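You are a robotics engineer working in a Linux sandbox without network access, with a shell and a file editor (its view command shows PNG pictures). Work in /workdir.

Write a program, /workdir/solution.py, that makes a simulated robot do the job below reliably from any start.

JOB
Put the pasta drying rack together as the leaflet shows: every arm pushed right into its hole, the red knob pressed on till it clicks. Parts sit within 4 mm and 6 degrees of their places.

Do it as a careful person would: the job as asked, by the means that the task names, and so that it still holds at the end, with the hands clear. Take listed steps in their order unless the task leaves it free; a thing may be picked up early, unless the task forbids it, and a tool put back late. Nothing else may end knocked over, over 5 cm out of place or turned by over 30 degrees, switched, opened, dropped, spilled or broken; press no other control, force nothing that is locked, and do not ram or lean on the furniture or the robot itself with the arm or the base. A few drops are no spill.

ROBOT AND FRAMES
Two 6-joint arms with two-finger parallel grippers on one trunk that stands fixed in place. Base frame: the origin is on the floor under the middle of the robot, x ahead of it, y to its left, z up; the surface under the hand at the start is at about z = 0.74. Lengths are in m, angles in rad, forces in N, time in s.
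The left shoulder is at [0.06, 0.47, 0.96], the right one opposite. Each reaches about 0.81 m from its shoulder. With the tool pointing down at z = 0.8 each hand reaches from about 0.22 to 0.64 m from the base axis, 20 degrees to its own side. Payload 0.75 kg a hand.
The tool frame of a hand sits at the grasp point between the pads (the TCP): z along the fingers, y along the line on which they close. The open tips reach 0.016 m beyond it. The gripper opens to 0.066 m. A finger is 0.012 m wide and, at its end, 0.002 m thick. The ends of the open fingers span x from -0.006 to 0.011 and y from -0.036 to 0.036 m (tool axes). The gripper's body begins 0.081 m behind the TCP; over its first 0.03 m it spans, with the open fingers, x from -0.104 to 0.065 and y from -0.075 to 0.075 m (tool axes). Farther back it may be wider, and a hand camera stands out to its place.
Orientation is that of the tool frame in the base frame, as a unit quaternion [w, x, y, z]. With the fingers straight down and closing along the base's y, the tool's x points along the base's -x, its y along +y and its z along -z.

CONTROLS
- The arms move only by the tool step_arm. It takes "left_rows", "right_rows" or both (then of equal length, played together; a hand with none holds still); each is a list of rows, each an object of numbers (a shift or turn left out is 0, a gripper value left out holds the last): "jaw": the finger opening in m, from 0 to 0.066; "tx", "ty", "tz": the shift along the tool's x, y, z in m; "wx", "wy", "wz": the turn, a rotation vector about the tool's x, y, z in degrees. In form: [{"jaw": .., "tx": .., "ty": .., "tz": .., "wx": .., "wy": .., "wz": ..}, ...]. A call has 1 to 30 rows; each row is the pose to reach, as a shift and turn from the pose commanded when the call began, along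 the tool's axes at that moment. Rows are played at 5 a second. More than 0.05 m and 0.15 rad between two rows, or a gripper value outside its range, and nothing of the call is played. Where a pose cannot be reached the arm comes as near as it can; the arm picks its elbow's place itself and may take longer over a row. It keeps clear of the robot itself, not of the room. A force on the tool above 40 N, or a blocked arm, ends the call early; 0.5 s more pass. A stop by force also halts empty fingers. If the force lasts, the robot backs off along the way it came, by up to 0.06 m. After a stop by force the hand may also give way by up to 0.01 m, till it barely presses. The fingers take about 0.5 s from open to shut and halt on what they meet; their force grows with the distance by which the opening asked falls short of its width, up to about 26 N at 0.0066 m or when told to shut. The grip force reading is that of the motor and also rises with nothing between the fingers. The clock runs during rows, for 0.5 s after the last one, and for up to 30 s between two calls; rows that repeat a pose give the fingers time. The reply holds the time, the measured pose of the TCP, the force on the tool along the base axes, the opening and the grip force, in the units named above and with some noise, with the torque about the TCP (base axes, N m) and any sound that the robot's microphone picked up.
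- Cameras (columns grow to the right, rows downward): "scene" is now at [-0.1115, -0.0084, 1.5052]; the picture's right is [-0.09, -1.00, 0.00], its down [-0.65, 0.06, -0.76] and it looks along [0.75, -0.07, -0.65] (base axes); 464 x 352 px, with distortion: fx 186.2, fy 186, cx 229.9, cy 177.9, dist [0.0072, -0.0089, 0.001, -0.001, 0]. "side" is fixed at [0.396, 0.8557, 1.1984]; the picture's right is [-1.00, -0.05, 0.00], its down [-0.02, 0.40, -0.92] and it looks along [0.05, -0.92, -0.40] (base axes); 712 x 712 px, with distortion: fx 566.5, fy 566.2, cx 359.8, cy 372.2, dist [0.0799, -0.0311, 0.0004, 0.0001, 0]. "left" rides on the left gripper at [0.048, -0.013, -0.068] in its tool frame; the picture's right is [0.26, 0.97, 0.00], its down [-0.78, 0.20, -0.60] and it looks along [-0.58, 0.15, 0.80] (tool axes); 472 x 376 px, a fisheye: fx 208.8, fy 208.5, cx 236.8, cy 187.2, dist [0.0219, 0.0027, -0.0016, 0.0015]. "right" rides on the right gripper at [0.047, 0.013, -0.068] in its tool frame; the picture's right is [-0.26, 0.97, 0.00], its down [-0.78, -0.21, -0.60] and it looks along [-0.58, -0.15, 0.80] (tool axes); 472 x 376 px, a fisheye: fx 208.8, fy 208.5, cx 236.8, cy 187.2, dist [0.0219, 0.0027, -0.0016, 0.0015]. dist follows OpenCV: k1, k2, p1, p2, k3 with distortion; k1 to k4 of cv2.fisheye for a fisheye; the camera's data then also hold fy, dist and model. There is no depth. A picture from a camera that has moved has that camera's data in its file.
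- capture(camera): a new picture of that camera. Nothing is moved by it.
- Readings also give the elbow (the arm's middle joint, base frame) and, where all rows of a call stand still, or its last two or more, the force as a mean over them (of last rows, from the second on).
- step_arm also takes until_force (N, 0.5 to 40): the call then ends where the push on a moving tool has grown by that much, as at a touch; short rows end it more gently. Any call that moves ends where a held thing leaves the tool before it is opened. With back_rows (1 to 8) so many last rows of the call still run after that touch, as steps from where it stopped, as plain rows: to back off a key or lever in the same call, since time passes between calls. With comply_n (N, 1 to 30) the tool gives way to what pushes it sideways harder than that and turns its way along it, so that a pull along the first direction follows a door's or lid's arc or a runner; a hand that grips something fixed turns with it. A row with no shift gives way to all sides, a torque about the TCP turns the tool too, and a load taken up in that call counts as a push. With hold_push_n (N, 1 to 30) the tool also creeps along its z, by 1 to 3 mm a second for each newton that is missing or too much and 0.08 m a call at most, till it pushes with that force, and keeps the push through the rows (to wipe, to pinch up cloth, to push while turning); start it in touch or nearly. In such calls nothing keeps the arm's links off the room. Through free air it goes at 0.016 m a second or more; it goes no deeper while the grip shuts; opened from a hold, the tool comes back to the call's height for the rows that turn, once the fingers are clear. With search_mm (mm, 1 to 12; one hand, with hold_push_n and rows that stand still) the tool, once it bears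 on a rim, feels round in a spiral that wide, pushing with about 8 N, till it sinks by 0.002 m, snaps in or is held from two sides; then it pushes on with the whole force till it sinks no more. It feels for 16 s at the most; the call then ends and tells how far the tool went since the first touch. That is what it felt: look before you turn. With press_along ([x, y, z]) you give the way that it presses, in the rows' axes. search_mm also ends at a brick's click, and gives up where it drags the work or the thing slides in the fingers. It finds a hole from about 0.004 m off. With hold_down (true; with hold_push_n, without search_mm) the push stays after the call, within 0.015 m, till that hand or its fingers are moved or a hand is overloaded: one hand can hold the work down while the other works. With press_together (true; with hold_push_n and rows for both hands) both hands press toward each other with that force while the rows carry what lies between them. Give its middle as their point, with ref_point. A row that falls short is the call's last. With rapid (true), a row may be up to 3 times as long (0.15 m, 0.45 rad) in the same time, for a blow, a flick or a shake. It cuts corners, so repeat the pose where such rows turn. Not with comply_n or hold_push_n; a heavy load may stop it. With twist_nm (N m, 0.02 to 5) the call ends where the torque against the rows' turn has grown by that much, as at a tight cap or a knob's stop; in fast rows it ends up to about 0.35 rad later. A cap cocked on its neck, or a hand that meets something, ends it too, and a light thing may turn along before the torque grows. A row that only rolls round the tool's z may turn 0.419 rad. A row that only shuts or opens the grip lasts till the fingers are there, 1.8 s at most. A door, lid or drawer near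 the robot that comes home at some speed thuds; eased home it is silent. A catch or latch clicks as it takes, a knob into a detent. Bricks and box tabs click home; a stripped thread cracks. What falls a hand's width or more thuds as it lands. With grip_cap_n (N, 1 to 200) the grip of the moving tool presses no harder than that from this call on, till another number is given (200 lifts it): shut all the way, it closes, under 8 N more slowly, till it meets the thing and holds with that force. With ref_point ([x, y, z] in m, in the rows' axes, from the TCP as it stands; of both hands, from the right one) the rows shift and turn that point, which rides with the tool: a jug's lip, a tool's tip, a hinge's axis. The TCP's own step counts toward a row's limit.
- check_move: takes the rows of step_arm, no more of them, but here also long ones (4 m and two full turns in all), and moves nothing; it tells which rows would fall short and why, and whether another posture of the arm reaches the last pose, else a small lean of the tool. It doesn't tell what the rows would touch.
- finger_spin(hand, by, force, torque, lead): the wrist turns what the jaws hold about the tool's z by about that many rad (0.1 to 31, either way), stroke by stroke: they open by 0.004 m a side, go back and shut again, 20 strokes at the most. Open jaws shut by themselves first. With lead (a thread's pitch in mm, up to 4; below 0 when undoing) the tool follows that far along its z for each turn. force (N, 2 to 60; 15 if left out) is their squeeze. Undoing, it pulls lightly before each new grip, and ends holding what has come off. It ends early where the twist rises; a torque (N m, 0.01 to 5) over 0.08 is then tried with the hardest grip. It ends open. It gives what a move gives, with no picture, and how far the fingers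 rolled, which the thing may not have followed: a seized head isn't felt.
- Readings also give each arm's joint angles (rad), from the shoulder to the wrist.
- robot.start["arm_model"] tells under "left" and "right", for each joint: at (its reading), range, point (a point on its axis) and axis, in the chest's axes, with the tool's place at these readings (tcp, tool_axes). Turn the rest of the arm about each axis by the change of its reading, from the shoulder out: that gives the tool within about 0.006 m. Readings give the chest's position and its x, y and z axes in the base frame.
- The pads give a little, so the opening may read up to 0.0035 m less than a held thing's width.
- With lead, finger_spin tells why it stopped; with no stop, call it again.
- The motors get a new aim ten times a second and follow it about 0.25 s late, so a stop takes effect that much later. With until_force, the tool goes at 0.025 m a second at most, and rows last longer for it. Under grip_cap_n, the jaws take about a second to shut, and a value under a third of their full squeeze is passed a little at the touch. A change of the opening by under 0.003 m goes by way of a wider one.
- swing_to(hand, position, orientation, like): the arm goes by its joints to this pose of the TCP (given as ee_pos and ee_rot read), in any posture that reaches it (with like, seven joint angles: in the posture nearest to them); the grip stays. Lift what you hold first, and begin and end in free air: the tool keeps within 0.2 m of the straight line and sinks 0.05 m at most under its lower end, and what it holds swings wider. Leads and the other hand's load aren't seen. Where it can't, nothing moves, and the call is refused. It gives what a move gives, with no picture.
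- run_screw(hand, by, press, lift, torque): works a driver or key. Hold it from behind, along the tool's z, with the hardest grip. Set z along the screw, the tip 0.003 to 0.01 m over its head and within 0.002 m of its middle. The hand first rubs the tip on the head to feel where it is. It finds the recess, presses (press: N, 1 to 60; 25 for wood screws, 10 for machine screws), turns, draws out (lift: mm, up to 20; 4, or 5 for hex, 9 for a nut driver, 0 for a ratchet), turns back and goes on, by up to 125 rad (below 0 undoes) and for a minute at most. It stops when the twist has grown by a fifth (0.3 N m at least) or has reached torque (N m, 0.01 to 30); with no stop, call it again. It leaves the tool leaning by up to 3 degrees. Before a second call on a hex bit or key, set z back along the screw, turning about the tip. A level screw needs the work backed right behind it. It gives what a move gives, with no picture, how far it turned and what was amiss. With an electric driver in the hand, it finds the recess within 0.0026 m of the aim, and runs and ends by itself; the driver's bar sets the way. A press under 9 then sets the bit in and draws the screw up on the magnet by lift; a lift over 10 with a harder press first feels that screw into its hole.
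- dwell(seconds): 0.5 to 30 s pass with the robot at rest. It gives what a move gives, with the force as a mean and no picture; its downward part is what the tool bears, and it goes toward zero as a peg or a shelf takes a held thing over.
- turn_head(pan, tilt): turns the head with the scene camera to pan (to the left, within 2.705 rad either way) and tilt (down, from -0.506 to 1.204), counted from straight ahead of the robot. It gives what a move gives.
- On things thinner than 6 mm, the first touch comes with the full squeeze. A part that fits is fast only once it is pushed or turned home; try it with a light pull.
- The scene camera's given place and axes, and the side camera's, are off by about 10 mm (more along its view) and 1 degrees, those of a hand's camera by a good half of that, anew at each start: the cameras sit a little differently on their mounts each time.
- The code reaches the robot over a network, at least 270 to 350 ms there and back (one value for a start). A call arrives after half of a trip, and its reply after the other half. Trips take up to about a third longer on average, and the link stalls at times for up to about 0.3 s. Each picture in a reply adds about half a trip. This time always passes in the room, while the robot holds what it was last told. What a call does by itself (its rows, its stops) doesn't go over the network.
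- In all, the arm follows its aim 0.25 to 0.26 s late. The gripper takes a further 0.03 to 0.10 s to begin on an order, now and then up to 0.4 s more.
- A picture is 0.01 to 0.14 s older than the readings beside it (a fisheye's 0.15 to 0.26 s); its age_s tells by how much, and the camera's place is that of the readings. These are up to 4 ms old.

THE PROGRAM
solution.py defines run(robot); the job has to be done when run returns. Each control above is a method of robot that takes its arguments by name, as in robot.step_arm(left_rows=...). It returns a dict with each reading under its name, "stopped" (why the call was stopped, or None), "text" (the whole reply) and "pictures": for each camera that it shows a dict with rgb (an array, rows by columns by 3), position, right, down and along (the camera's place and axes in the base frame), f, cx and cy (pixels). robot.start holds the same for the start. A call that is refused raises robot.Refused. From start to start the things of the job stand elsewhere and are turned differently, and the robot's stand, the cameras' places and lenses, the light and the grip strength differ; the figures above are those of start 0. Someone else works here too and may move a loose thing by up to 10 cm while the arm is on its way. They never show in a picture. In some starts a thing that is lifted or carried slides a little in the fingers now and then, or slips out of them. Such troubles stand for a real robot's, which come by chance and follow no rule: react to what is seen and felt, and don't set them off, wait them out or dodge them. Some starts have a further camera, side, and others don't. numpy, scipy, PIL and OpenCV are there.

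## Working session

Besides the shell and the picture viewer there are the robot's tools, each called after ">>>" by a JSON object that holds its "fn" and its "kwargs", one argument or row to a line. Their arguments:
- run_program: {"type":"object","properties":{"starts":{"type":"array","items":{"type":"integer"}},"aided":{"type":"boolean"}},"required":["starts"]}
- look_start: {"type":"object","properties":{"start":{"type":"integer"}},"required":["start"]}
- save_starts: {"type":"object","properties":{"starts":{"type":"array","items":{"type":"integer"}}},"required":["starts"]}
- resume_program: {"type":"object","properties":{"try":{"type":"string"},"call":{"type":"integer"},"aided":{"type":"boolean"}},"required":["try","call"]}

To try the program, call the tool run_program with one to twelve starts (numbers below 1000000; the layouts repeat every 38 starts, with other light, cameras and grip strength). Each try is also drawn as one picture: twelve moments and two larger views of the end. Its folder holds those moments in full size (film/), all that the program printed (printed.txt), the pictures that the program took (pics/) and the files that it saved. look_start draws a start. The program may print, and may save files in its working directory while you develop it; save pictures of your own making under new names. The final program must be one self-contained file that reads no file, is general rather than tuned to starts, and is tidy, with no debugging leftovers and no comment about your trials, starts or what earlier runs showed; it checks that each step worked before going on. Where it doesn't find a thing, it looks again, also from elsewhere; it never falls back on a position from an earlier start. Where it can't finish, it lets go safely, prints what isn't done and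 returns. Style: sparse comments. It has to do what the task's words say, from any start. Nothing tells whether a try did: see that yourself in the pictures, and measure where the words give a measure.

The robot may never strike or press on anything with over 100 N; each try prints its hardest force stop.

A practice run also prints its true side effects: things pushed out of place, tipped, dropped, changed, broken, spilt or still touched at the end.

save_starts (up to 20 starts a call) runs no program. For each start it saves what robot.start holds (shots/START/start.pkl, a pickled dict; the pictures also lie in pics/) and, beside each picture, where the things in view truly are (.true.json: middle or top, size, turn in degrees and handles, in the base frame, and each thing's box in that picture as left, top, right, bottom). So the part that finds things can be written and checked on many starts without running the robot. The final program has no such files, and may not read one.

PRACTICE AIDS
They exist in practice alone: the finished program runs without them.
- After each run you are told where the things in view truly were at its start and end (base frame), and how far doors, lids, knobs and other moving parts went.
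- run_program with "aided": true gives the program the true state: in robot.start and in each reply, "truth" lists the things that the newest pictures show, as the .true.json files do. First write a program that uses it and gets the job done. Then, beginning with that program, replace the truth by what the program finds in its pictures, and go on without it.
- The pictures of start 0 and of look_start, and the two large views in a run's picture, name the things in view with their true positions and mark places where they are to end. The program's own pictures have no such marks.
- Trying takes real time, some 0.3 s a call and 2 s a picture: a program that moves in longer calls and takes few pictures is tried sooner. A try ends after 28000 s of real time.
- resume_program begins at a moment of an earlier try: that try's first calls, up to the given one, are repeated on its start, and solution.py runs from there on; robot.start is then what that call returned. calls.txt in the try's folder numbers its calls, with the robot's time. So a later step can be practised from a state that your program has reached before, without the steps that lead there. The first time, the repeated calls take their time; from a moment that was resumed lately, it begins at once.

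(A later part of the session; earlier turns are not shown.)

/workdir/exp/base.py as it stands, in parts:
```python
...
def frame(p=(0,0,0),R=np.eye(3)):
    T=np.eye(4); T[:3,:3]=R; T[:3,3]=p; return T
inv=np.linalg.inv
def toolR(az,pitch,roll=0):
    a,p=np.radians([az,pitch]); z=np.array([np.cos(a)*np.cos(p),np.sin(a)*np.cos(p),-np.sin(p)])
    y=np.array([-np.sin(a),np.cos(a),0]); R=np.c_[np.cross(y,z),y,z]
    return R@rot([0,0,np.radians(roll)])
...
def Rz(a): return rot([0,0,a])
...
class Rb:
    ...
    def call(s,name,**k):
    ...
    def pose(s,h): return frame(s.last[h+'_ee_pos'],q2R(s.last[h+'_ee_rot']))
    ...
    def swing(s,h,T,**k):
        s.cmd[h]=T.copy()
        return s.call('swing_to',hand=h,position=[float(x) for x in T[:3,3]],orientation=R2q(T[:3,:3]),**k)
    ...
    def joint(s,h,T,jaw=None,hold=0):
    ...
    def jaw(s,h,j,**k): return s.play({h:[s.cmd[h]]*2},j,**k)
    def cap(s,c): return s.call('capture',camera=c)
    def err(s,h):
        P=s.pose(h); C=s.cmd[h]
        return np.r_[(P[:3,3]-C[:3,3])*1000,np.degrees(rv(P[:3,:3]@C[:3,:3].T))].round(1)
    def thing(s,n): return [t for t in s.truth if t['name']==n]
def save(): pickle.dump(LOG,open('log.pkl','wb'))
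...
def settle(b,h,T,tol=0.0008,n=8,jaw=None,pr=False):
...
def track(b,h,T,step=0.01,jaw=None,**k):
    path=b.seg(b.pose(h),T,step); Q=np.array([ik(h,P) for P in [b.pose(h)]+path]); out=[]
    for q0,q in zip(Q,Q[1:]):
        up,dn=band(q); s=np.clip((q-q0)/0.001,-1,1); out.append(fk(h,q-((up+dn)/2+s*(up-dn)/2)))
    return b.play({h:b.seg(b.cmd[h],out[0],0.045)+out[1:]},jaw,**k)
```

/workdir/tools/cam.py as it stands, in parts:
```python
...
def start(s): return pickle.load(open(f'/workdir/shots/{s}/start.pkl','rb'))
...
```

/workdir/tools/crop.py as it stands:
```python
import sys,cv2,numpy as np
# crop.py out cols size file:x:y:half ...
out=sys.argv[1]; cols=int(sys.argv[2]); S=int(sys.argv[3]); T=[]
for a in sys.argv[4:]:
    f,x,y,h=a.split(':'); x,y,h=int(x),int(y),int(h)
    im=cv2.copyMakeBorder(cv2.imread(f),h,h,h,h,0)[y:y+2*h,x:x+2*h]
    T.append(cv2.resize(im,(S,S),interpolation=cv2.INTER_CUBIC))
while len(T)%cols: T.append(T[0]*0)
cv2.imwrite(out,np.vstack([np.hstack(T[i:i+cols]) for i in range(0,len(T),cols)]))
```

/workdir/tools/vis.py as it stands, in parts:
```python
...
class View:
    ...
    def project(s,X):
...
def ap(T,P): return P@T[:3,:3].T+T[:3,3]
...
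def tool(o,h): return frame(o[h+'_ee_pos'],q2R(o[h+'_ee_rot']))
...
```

View /workdir/tmp/a.png

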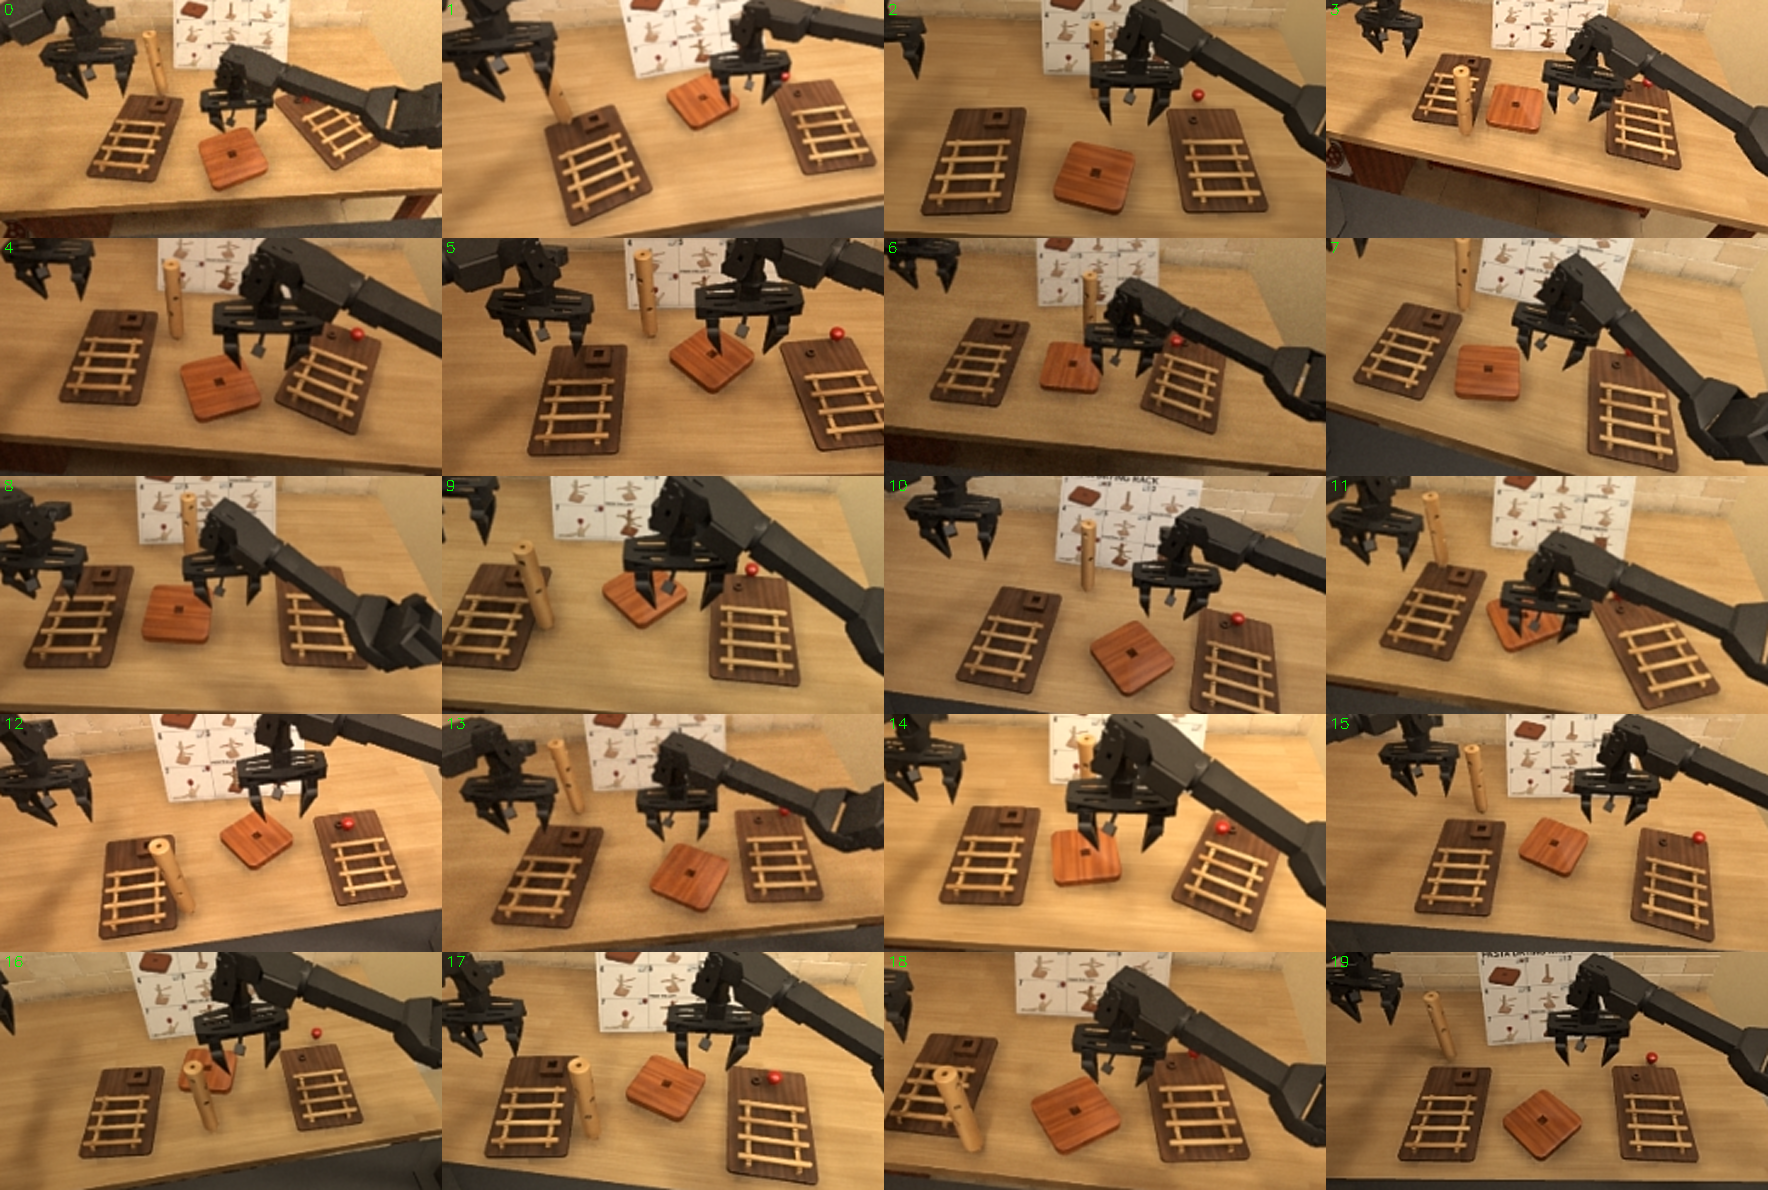

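View /workdir/tmp/b.png

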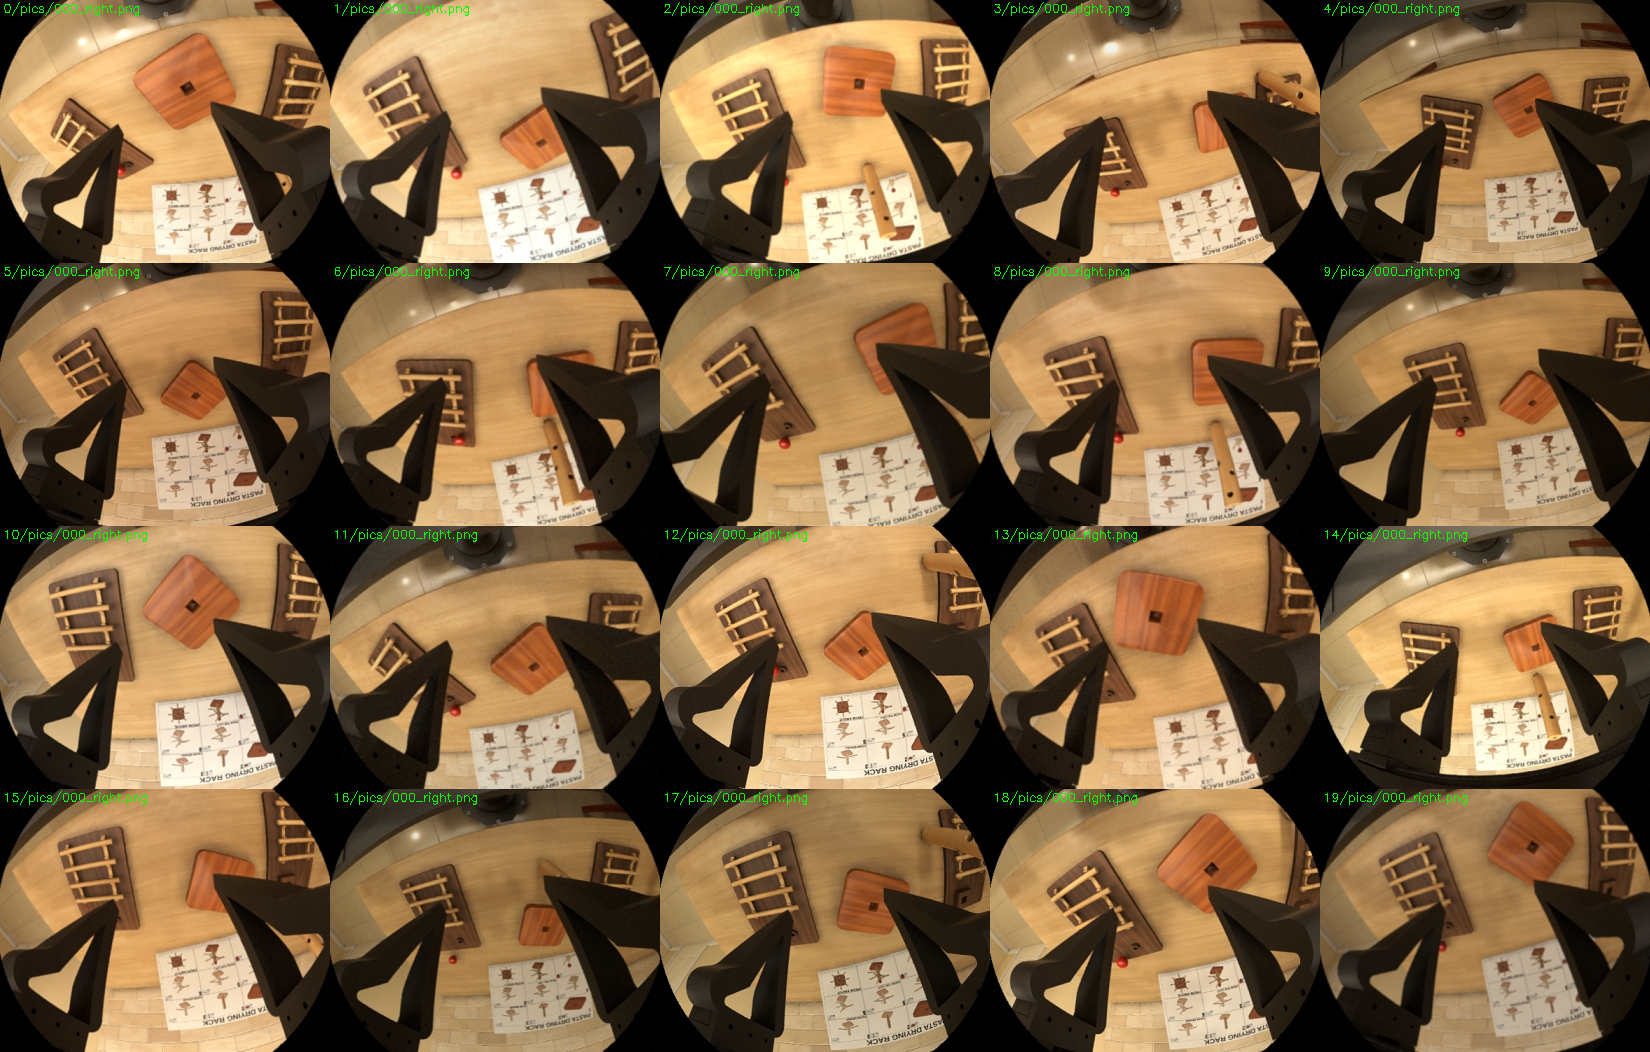

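```bash
cd /workdir; cat exp/e7.py; cat runs/010_start30/printed.txt | head -60; cat runs/010_start30/calls.txt | head -70
```

```text
def tp(b,n='rack post'):
    t=b.thing(n)[0]; return np.array(t['centre']),t['yaw'],t['tilt']
def run(robot):
    b=Rb(robot); h='left'
    post,py,_=tp(b); foot,fy,_=tp(b,'rack foot')
    b.swing('right',frame([0.3,-0.35,1.0],toolR(20,80)))
    b.swing(h,frame([0.33,0.3,1.08],toolR(-10,80)))
    turn=(fy-py+45)%90-45; az=-42-turn/2; print('turn',turn,az)
    a=np.radians(az); d=np.array([np.cos(a),np.sin(a),0]); R=toolR(az,40)
    G=frame([post[0],post[1],0.945]+d*0.004,R); U=frame(G[:3,3]-d*0.07+[0,0,0.01],R)
    b.joint(h,U); b.cap(h); track(b,h,G); settle(b,h,G,0.002,3); b.cap(h)
    b.jaw(h,0.044); b.jaw(h,0.0); b.cap(h); print('grip',b.last['left_width'],b.last['left_grasp_force'],tp(b),b.err(h))
    G=b.pose(h); U=G.copy(); U[2,3]+=0.08; track(b,h,U); b.cap(h); print('lift',tp(b),b.err(h))
    b.joint('right',frame(foot+[-0.05,-0.09,0.09],toolR(60,60)))
    T=frame(foot*[1,1,0]+[0,0,0.945+0.06],Rz(np.radians(turn))@R); b.joint(h,T)
    for i in range(4):
        b.cap('right'); p,y,t=tp(b); print('over',p-foot,(y-fy+45)%90-45,t,b.err(h))
        T=b.pose(h); T[:3,:3]=Rz(np.radians((fy-y+45)%90-45))@T[:3,:3]; T[:3,3]+=np.r_[foot[:2],0.766+0.1225+0.005]-p
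        settle(b,h,T,0.001,3)
    b.cap('right'); print('over',tp(b)[0]-foot,tp(b)[1:])
    T=b.pose(h)
    for i in range(9):
        T[2,3]-=0.005; track(b,h,T); b.call('check_move',left_rows=[{}]); print('down',i,tp(b)[0]-foot,tp(b)[1:],tp(b,'rack foot'),b.pose(h)[:3,3]-T[:3,3],b.last['left_wrist_force'])
    b.cap('right')
    T=b.pose(h); track(b,h,T); b.jaw(h,0.066); b.cap('right'); print('released',tp(b)[0]-foot,tp(b)[1:])
    T[:3,3]-=T[:3,2]*0.07; b.line(h,T); b.cap(h); b.cap('side')
    save()
turn -43.0 -20.5
grip 0.0372 32.8 (array([0.514, 0.197, 0.863]), 94.0, 0) [-0.6  1.1 -9.5  0.4  0.9  0.3]
lift (array([0.512, 0.197, 0.94 ]), 94.0, 0) [ -2.5   0.8 -24.5   1.7   2.5  -0.2]
over [-0.006  0.008  0.156] 0.0 1 [ -2.1   3.  -12.3   1.3   1.1   0.1]
over [0.    0.    0.141] 0.0 1 [  0.9   1.9 -16.2   1.5   1.4  -0. ]
over [0.    0.    0.141] 0.0 1 [  0.9   1.9 -16.2   1.5   1.4  -0. ]
over [0.   0.   0.14] 0.0 1 [  0.9   1.9 -16.2   1.5   1.4  -0. ]
over [0.   0.   0.14] (51.0, 1)
25 NOTE ['every row is in reach']
down 0 [0.    0.001 0.135] (51.0, 1) (array([0.433, 0.023, 0.753]), -39.0, 0) [-0.0007  0.0001 -0.0004] [0.3, -0.1, 3.1]
27 NOTE ['every row is in reach']
down 1 [0.    0.    0.135] (51.0, 2) (array([0.433, 0.023, 0.753]), -39.0, 0) [ 0.0003 -0.0012  0.0043] [1.8, -0.9, 6.9]
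29 NOTE ['every row is in reach']
down 2 [ 0.001 -0.001  0.135] (51.0, 2) (array([0.433, 0.023, 0.753]), -39.0, 0) [ 0.0016 -0.0023  0.0093] [0.5, -0.1, 9.9]
31 NOTE ['every row is in reach']
down 3 [ 0.002 -0.001  0.135] (52.0, 3) (array([0.433, 0.023, 0.753]), -39.0, 0) [ 0.0034 -0.0023  0.014 ] [5.2, -4.3, 10.7]
33 NOTE ['every row is in reach']
down 4 [ 0.002 -0.001  0.135] (51.0, 3) (array([0.433, 0.023, 0.753]), -39.0, 0) [ 0.0038 -0.0025  0.0188] [3.2, -2.3, 12.7]
35 NOTE ['every row is in reach']
down 5 [ 0.003 -0.001  0.135] (52.0, 3) (array([0.433, 0.023, 0.753]), -39.0, 0) [ 0.0056 -0.0024  0.0232] [-1.5, 3.3, 13.3]
37 NOTE ['every row is in reach']
down 6 [ 0.003 -0.002  0.135] (51.0, 4) (array([0.433, 0.023, 0.753]), -39.0, 0) [ 0.0056 -0.0036  0.028 ] [-0.6, 1.2, 16.5]
39 NOTE ['every row is in reach']
down 7 [ 0.004 -0.002  0.134] (51.0, 4) (array([0.433, 0.023, 0.753]), -39.0, 0) [ 0.0072 -0.0036  0.0325] [4.8, -2.6, 19.5]
41 NOTE ['every row is in reach']
down 8 [ 0.005 -0.003  0.134] (51.0, 4) (array([0.433, 0.023, 0.753]), -39.0, 0) [ 0.0079 -0.0043  0.0373] [-1.6, 1.9, 21.4]
released [ 0.087 -0.096  0.025] (13.0, 99)
1 2.2 s swing_to
2 3.8 s swing_to
3 8.9 s step_arm
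4 9.3 s capture
5 11.9 s step_arm
6 12.9 s step_arm
7 14.2 s step_arm
8 14.7 s capture
9 16.4 s step_arm
10 17.9 s step_arm
11 18.2 s capture
12 21.1 s step_arm
13 21.5 s capture
14 25.7 s step_arm
15 31.4 s step_arm
16 31.7 s capture
17 33.1 s step_arm
18 34.3 s step_arm
19 35.4 s step_arm
20 35.8 s capture
21 36.3 s capture
22 36.8 s capture
23 37.4 s capture
24 38.6 s step_arm
25 39.0 s check_move
26 40.1 s step_arm
27 40.5 s check_move
28 41.6 s step_arm
29 42.0 s check_move
30 43.3 s step_arm
31 43.7 s check_move
32 45.0 s step_arm
33 45.4 s check_move
34 46.9 s step_arm
35 47.3 s check_move
36 48.8 s step_arm
37 49.2 s check_move
38 50.8 s step_arm
39 51.2 s check_move
40 52.9 s step_arm
41 53.3 s check_move
42 53.7 s capture
43 55.1 s step_arm
44 56.6 s step_arm
45 57.0 s capture
46 58.7 s step_arm
47 59.1 s capture
48 59.6 s capture
```

```bash
cd /workdir; cat > exp/e8.py <<'E'
def tp(b,n='rack post'):
    t=b.thing(n)[0]; return np.array(t['centre']),t['yaw'],t['tilt']
def run(robot):
    b=Rb(robot); h='left'
    post,py,_=tp(b); foot,fy,_=tp(b,'rack foot')
    b.swing('right',frame([0.3,-0.35,1.0],toolR(20,80)))
    b.swing(h,frame([0.33,0.3,1.08],toolR(-10,80)))
    turn=(fy-py+45)%90-45; az=-42-turn/2; print('turn',turn,az)
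    a=np.radians(az); d=np.array([np.cos(a),np.sin(a),0]); R=toolR(az,35); H=0.90
    G=frame([post[0],post[1],H]+d*0.004,R); U=frame(G[:3,3]-d*0.07+[0,0,0.01],R)
    b.joint(h,U); track(b,h,G); settle(b,h,G,0.002,3)
    b.jaw(h,0.044); b.jaw(h,0.0); b.cap(h); print('grip',b.last['left_width'],b.last['left_grasp_force'],tp(b),b.err(h))
    G=b.pose(h); U=G.copy(); U[2,3]+=0.08; track(b,h,U)
    b.joint('right',frame(foot+[-0.05,-0.09,0.09],toolR(60,60)))
    T=frame(foot*[1,1,0]+[0,0,H+0.06],Rz(np.radians(turn))@R); b.joint(h,T)
    for i in range(2):
        b.cap('right'); p,y,t=tp(b); print('over',p-foot,(y-fy+45)%90-45,t,b.err(h))
        T=b.pose(h); T[:3,:3]=Rz(np.radians((fy-y+45)%90-45))@T[:3,:3]; T[:3,3]+=np.r_[foot[:2],0.766+0.1225+0.002]-p
        settle(b,h,T,0.001,3)
    b.cap('right'); print('over',tp(b)[0]-foot,tp(b)[1:])
    down=[float(x) for x in b.cmd[h][:3,:3].T@[0,0,-1]]
    o=b.call('step_arm',left_rows=[{}]*5,hold_push_n=12,search_mm=4,press_along=down); print(o['text'])
    b.cap('right'); b.cap('side'); print('after',tp(b)[0]-foot,tp(b)[1:],tp(b,'rack foot'))
    save()
E
cat exp/base.py exp/e8.py > solution.py
```

```text
(no output)
```

>>> {"fn": "run_program", "kwargs": {
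  "starts": [30],
  "aided": true
}}

```text
start 30: the program ran to its end; ended at 64 s after 23 calls; force stops 0; side effects: rack post is still touched; picture: runs/011_start30/film.png
truly, at the start (base frame, m): rack foot middle [0.433, 0.023, 0.753], turned -39.0 degrees; rack post middle [0.514, 0.197, 0.862], turned 94.0 degrees; drying arm middle [0.349, 0.33, 0.77], turned -90.0 degrees; drying arm middle [0.375, -0.248, 0.77], turned -97.0 degrees; drying arm middle [0.397, 0.33, 0.77], turned -90.0 degrees; drying arm middle [0.423, -0.253, 0.77], turned -97.0 degrees; drying arm middle [0.445, 0.33, 0.77], turned -90.0 degrees; drying arm middle [0.471, -0.259, 0.77], turned -97.0 degrees; drying arm middle [0.493, 0.33, 0.77], turned -90.0 degrees; drying arm middle [0.518, -0.264, 0.77], turned -97.0 degrees; top knob middle [0.623, -0.289, 0.773], turned 30.0 degrees; drying board middle [0.475, 0.33, 0.756], turned -90.0 degrees; drying board middle [0.498, -0.262, 0.754], turned -97.0 degrees
truly, at the end (base frame, m): rack foot middle [0.433, 0.023, 0.753], turned -39.0 degrees; rack post middle [0.436, 0.019, 0.888], turned 49.0 degrees; drying arm middle [0.349, 0.33, 0.77], turned -90.0 degrees; drying arm middle [0.375, -0.248, 0.77], turned -97.0 degrees; drying arm middle [0.397, 0.33, 0.77], turned -90.0 degrees; drying arm middle [0.423, -0.253, 0.77], turned -97.0 degrees; drying arm middle [0.445, 0.33, 0.77], turned -90.0 degrees; drying arm middle [0.471, -0.259, 0.77], turned -97.0 degrees; drying arm middle [0.493, 0.33, 0.77], turned -90.0 degrees; drying arm middle [0.518, -0.264, 0.77], turned -97.0 degrees; top knob middle [0.623, -0.289, 0.773], turned 30.0 degrees; drying board middle [0.498, -0.262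, 0.754], turned -97.0 degrees; drying board middle [0.475, 0.33, 0.756], turned -90.0 degrees; pasta rack leaflet middle [0.846, 0.006, 0.873], turned -94.0 degrees
turn -43.0 -20.5
grip 0.0375 32.9 (array([0.514, 0.197, 0.863]), 94.0, 0) [ -1.4   2.6 -13.9   0.6   1.6   0.1]
over [-0.006  0.006  0.158] 0.0 1 [ -1.9   3.9 -12.6   1.3   1.1  -0.1]
over [0.    0.    0.137] 0.0 1 [ -3.6   3.  -21.1   1.8   1.5   0.2]
over [0.    0.    0.137] (51.0, 1)
21 NOTE ['the left tool went since the first touch: [-0.0006, 0.0005, -0.0009]']
t: 63.0
left_ee_pos: [0.4395, 0.0166, 0.9238]
left_ee_rot: [0.404, 0.465, 0.748, -0.246]
left_wrist_force: [-0.9, 2.0, 10.3]
left_mean force: [-0.03, 0.63, 8.1]
left_moment: [0.01, 0.03, -0.33]
left_width: 0.037
left_grasp_force: 33.3
left_joint angles: [0.785, 0.449, 0.0, 1.724, 1.534, 0.264, -1.724]
left_elbow: [0.19, 0.34, 1.204]
right_ee_pos: [0.3792, -0.0724, 0.8338]
right_ee_rot: [0.215, -0.484, 0.839, 0.128]
right_wrist_force: [-2.3, -0.8, 1.1]
right_mean force: [-1.25, -1.51, 1.47]
right_moment: [0.04, 0.0, -0.01]
right_width: 0.0661
right_grasp_force: 0.1
right_joint angles: [0.855, 0.457, 0.0, 1.817, 0.267, 0.382, -0.415]
right_elbow: [0.182, -0.33, 1.2029]
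left joints allow a turn about the tool's z of: [1.222, -4.712]
the left tool went since the first touch: [-0.0006, 0.0005, -0.0009]
chest position: [-0.0001, 0.0001, 0.9601]
chest axes: [[1.0, 0.0, 0.0002], [0.0, 1.0, 0.0], [-0.0002, 0.0, 1.0]]
head pan, tilt: [-0.089, 0.866]
after [ 0.003 -0.004  0.135] (49.0, 0) (array([0.433, 0.023, 0.753]), -39.0, 0)
```

```bash
cd /workdir; ls runs/011_start30/pics runs/011_start30/film; f=runs/011_start30/pics; python3 tools/crop.py tmp/a.png 3 520 $f/020_right.png:255:170:50 $f/022_right.png:255:170:50 $f/023_side.png:330:330:220
```

```text
runs/011_start30/film:
00_0s.png
01_11s.png
02_11s.png
03_17s.png
04_24s.png
05_24s.png
06_35s.png
07_35s.png
08_41s.png
09_63s.png
10_63s.png
11_64s.png

runs/011_start30/pics:
000_left.json
000_left.png
000_right.json
000_right.png
000_scene.json
000_scene.png
000_side.json
000_side.png
012_left.json
012_left.png
019_right.json
019_right.png
024_right.json
024_right.png
025_right.json
025_right.png
028_right.json
028_right.png
029_side.json
029_side.png[ WARN:0@0.007] global loadsave.cpp:275 findDecoder imread_('runs/011_start30/pics/020_right.png'): can't open/read file: check file path/integrity
Traceback (most recent call last):
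  File "/workdir/tools/crop.py", line 7, in <module>
    T.append(cv2.resize(im,(S,S),interpolation=cv2.INTER_CUBIC))
             ~~~~~~~~~~^^^^^^^^^^^^^^^^^^^^^^^^^^^^^^^^^^^^^^^^
cv2.error: OpenCV(4.12.0) /io/opencv/modules/imgproc/src/resize.cpp:4208: error: (-215:Assertion failed) !ssize.empty() in function 'resize'
```

View /workdir/tmp/a.png

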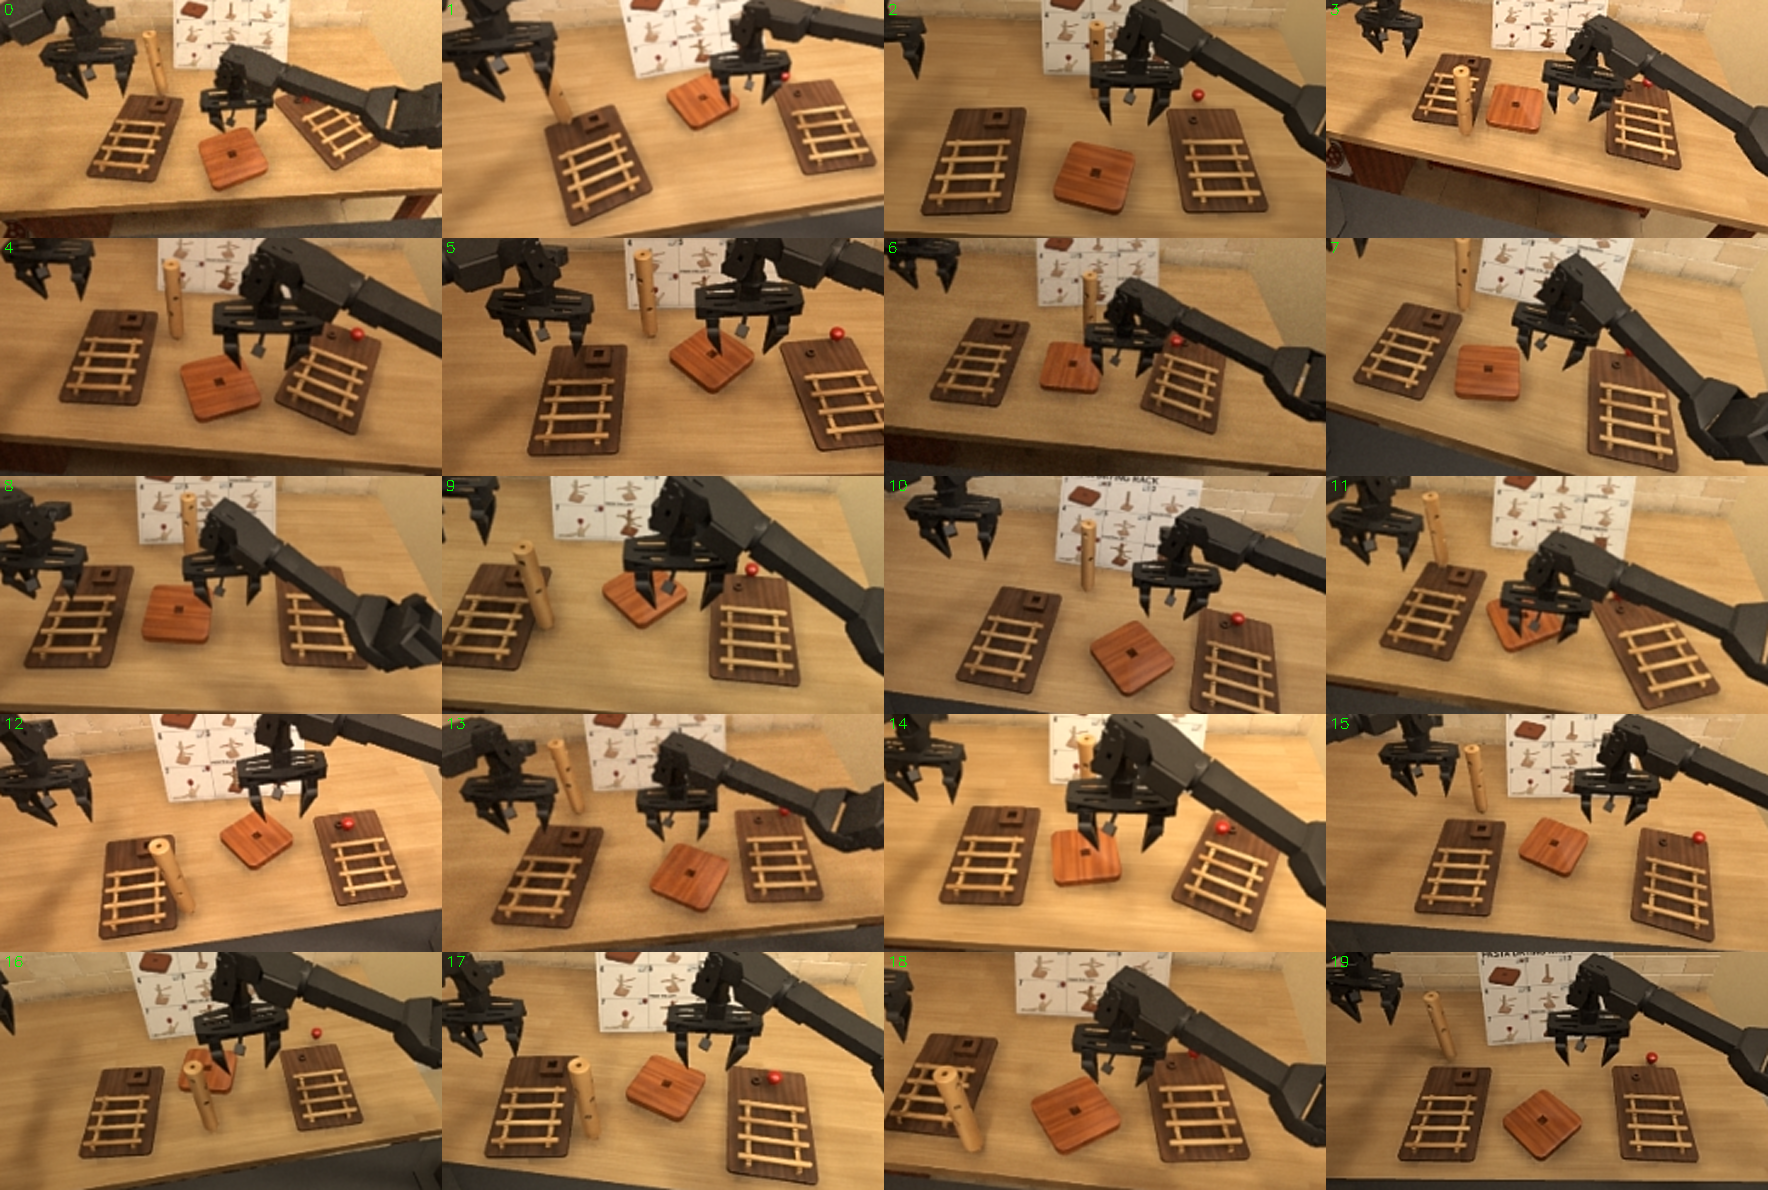

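```bash
cd /workdir; f=runs/011_start30/pics; python3 tools/crop.py tmp/a.png 3 450 $f/025_right.png:255:170:40 $f/028_right.png:255:170:40 $f/029_side.png:330:330:220
```

```text
(no output)
```

View /workdir/tmp/a.png

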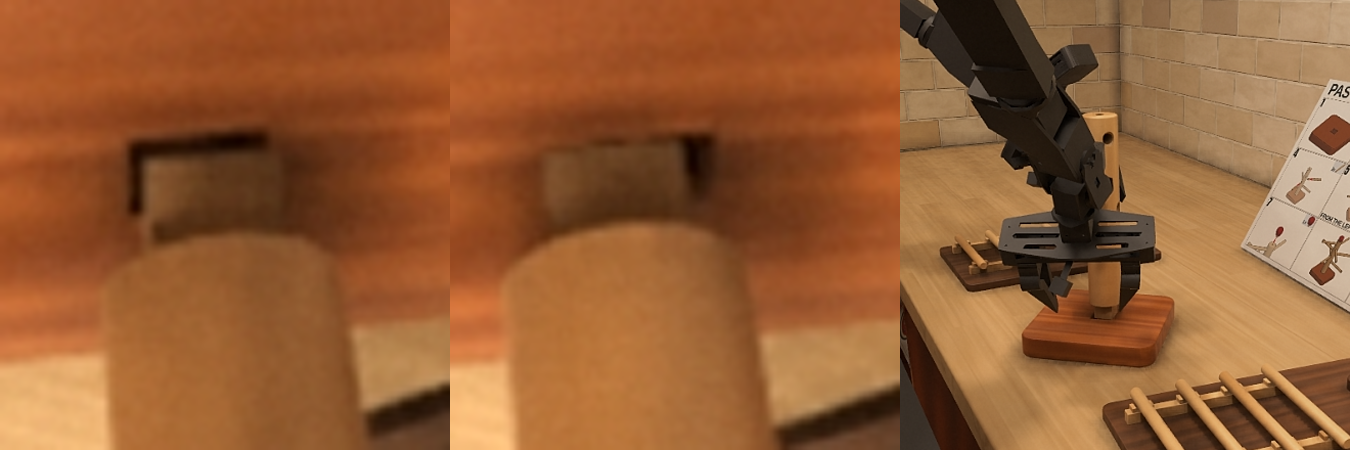

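```bash
cd /workdir
python3 - <<'E'
import sys; sys.path.insert(0,'tools')
from vis import *
import cam
ims=[]
for s,h in ((0,'right'),(2,'right'),(10,'right'),(0,'left'),(4,'left'),(7,'left')):
    d=cam.start(s); v=View(d['pictures'][h]); M=inv(v.T)@tool(d,h)
    im=cv2.resize(v.p['rgb'][...,::-1],None,fx=3,fy=3,interpolation=cv2.INTER_CUBIC); im=(255*(im/255.)**0.6).astype(np.uint8)
    for sg in (1,-1):
        for P in ([.006,.033,.016],[-.006,.033,.016],[.006,.035,.016],[0,.033,0],[-.006,.033,0],[.006,.033,0]):
            u=v.project(ap(M,np.array(P)*[1,sg,1])); cv2.circle(im,tuple(int(a) for a in (u+.5)*3),2,(0,255,0),-1)
    ims.append(im[300:750,330:1130]); print(inv(M)[:3,3])
cv2.imwrite('tmp/a.png',np.vstack([np.hstack(ims[i::3]) for i in range(3)]))
E
```

```text
[ 0.0469  0.0124 -0.0674]
[ 0.048   0.0126 -0.0671]
[ 0.0475  0.0132 -0.0674]
[ 0.0473 -0.0128 -0.0673]
[ 0.0472 -0.0124 -0.0675]
[ 0.0477 -0.0126 -0.0676]
```

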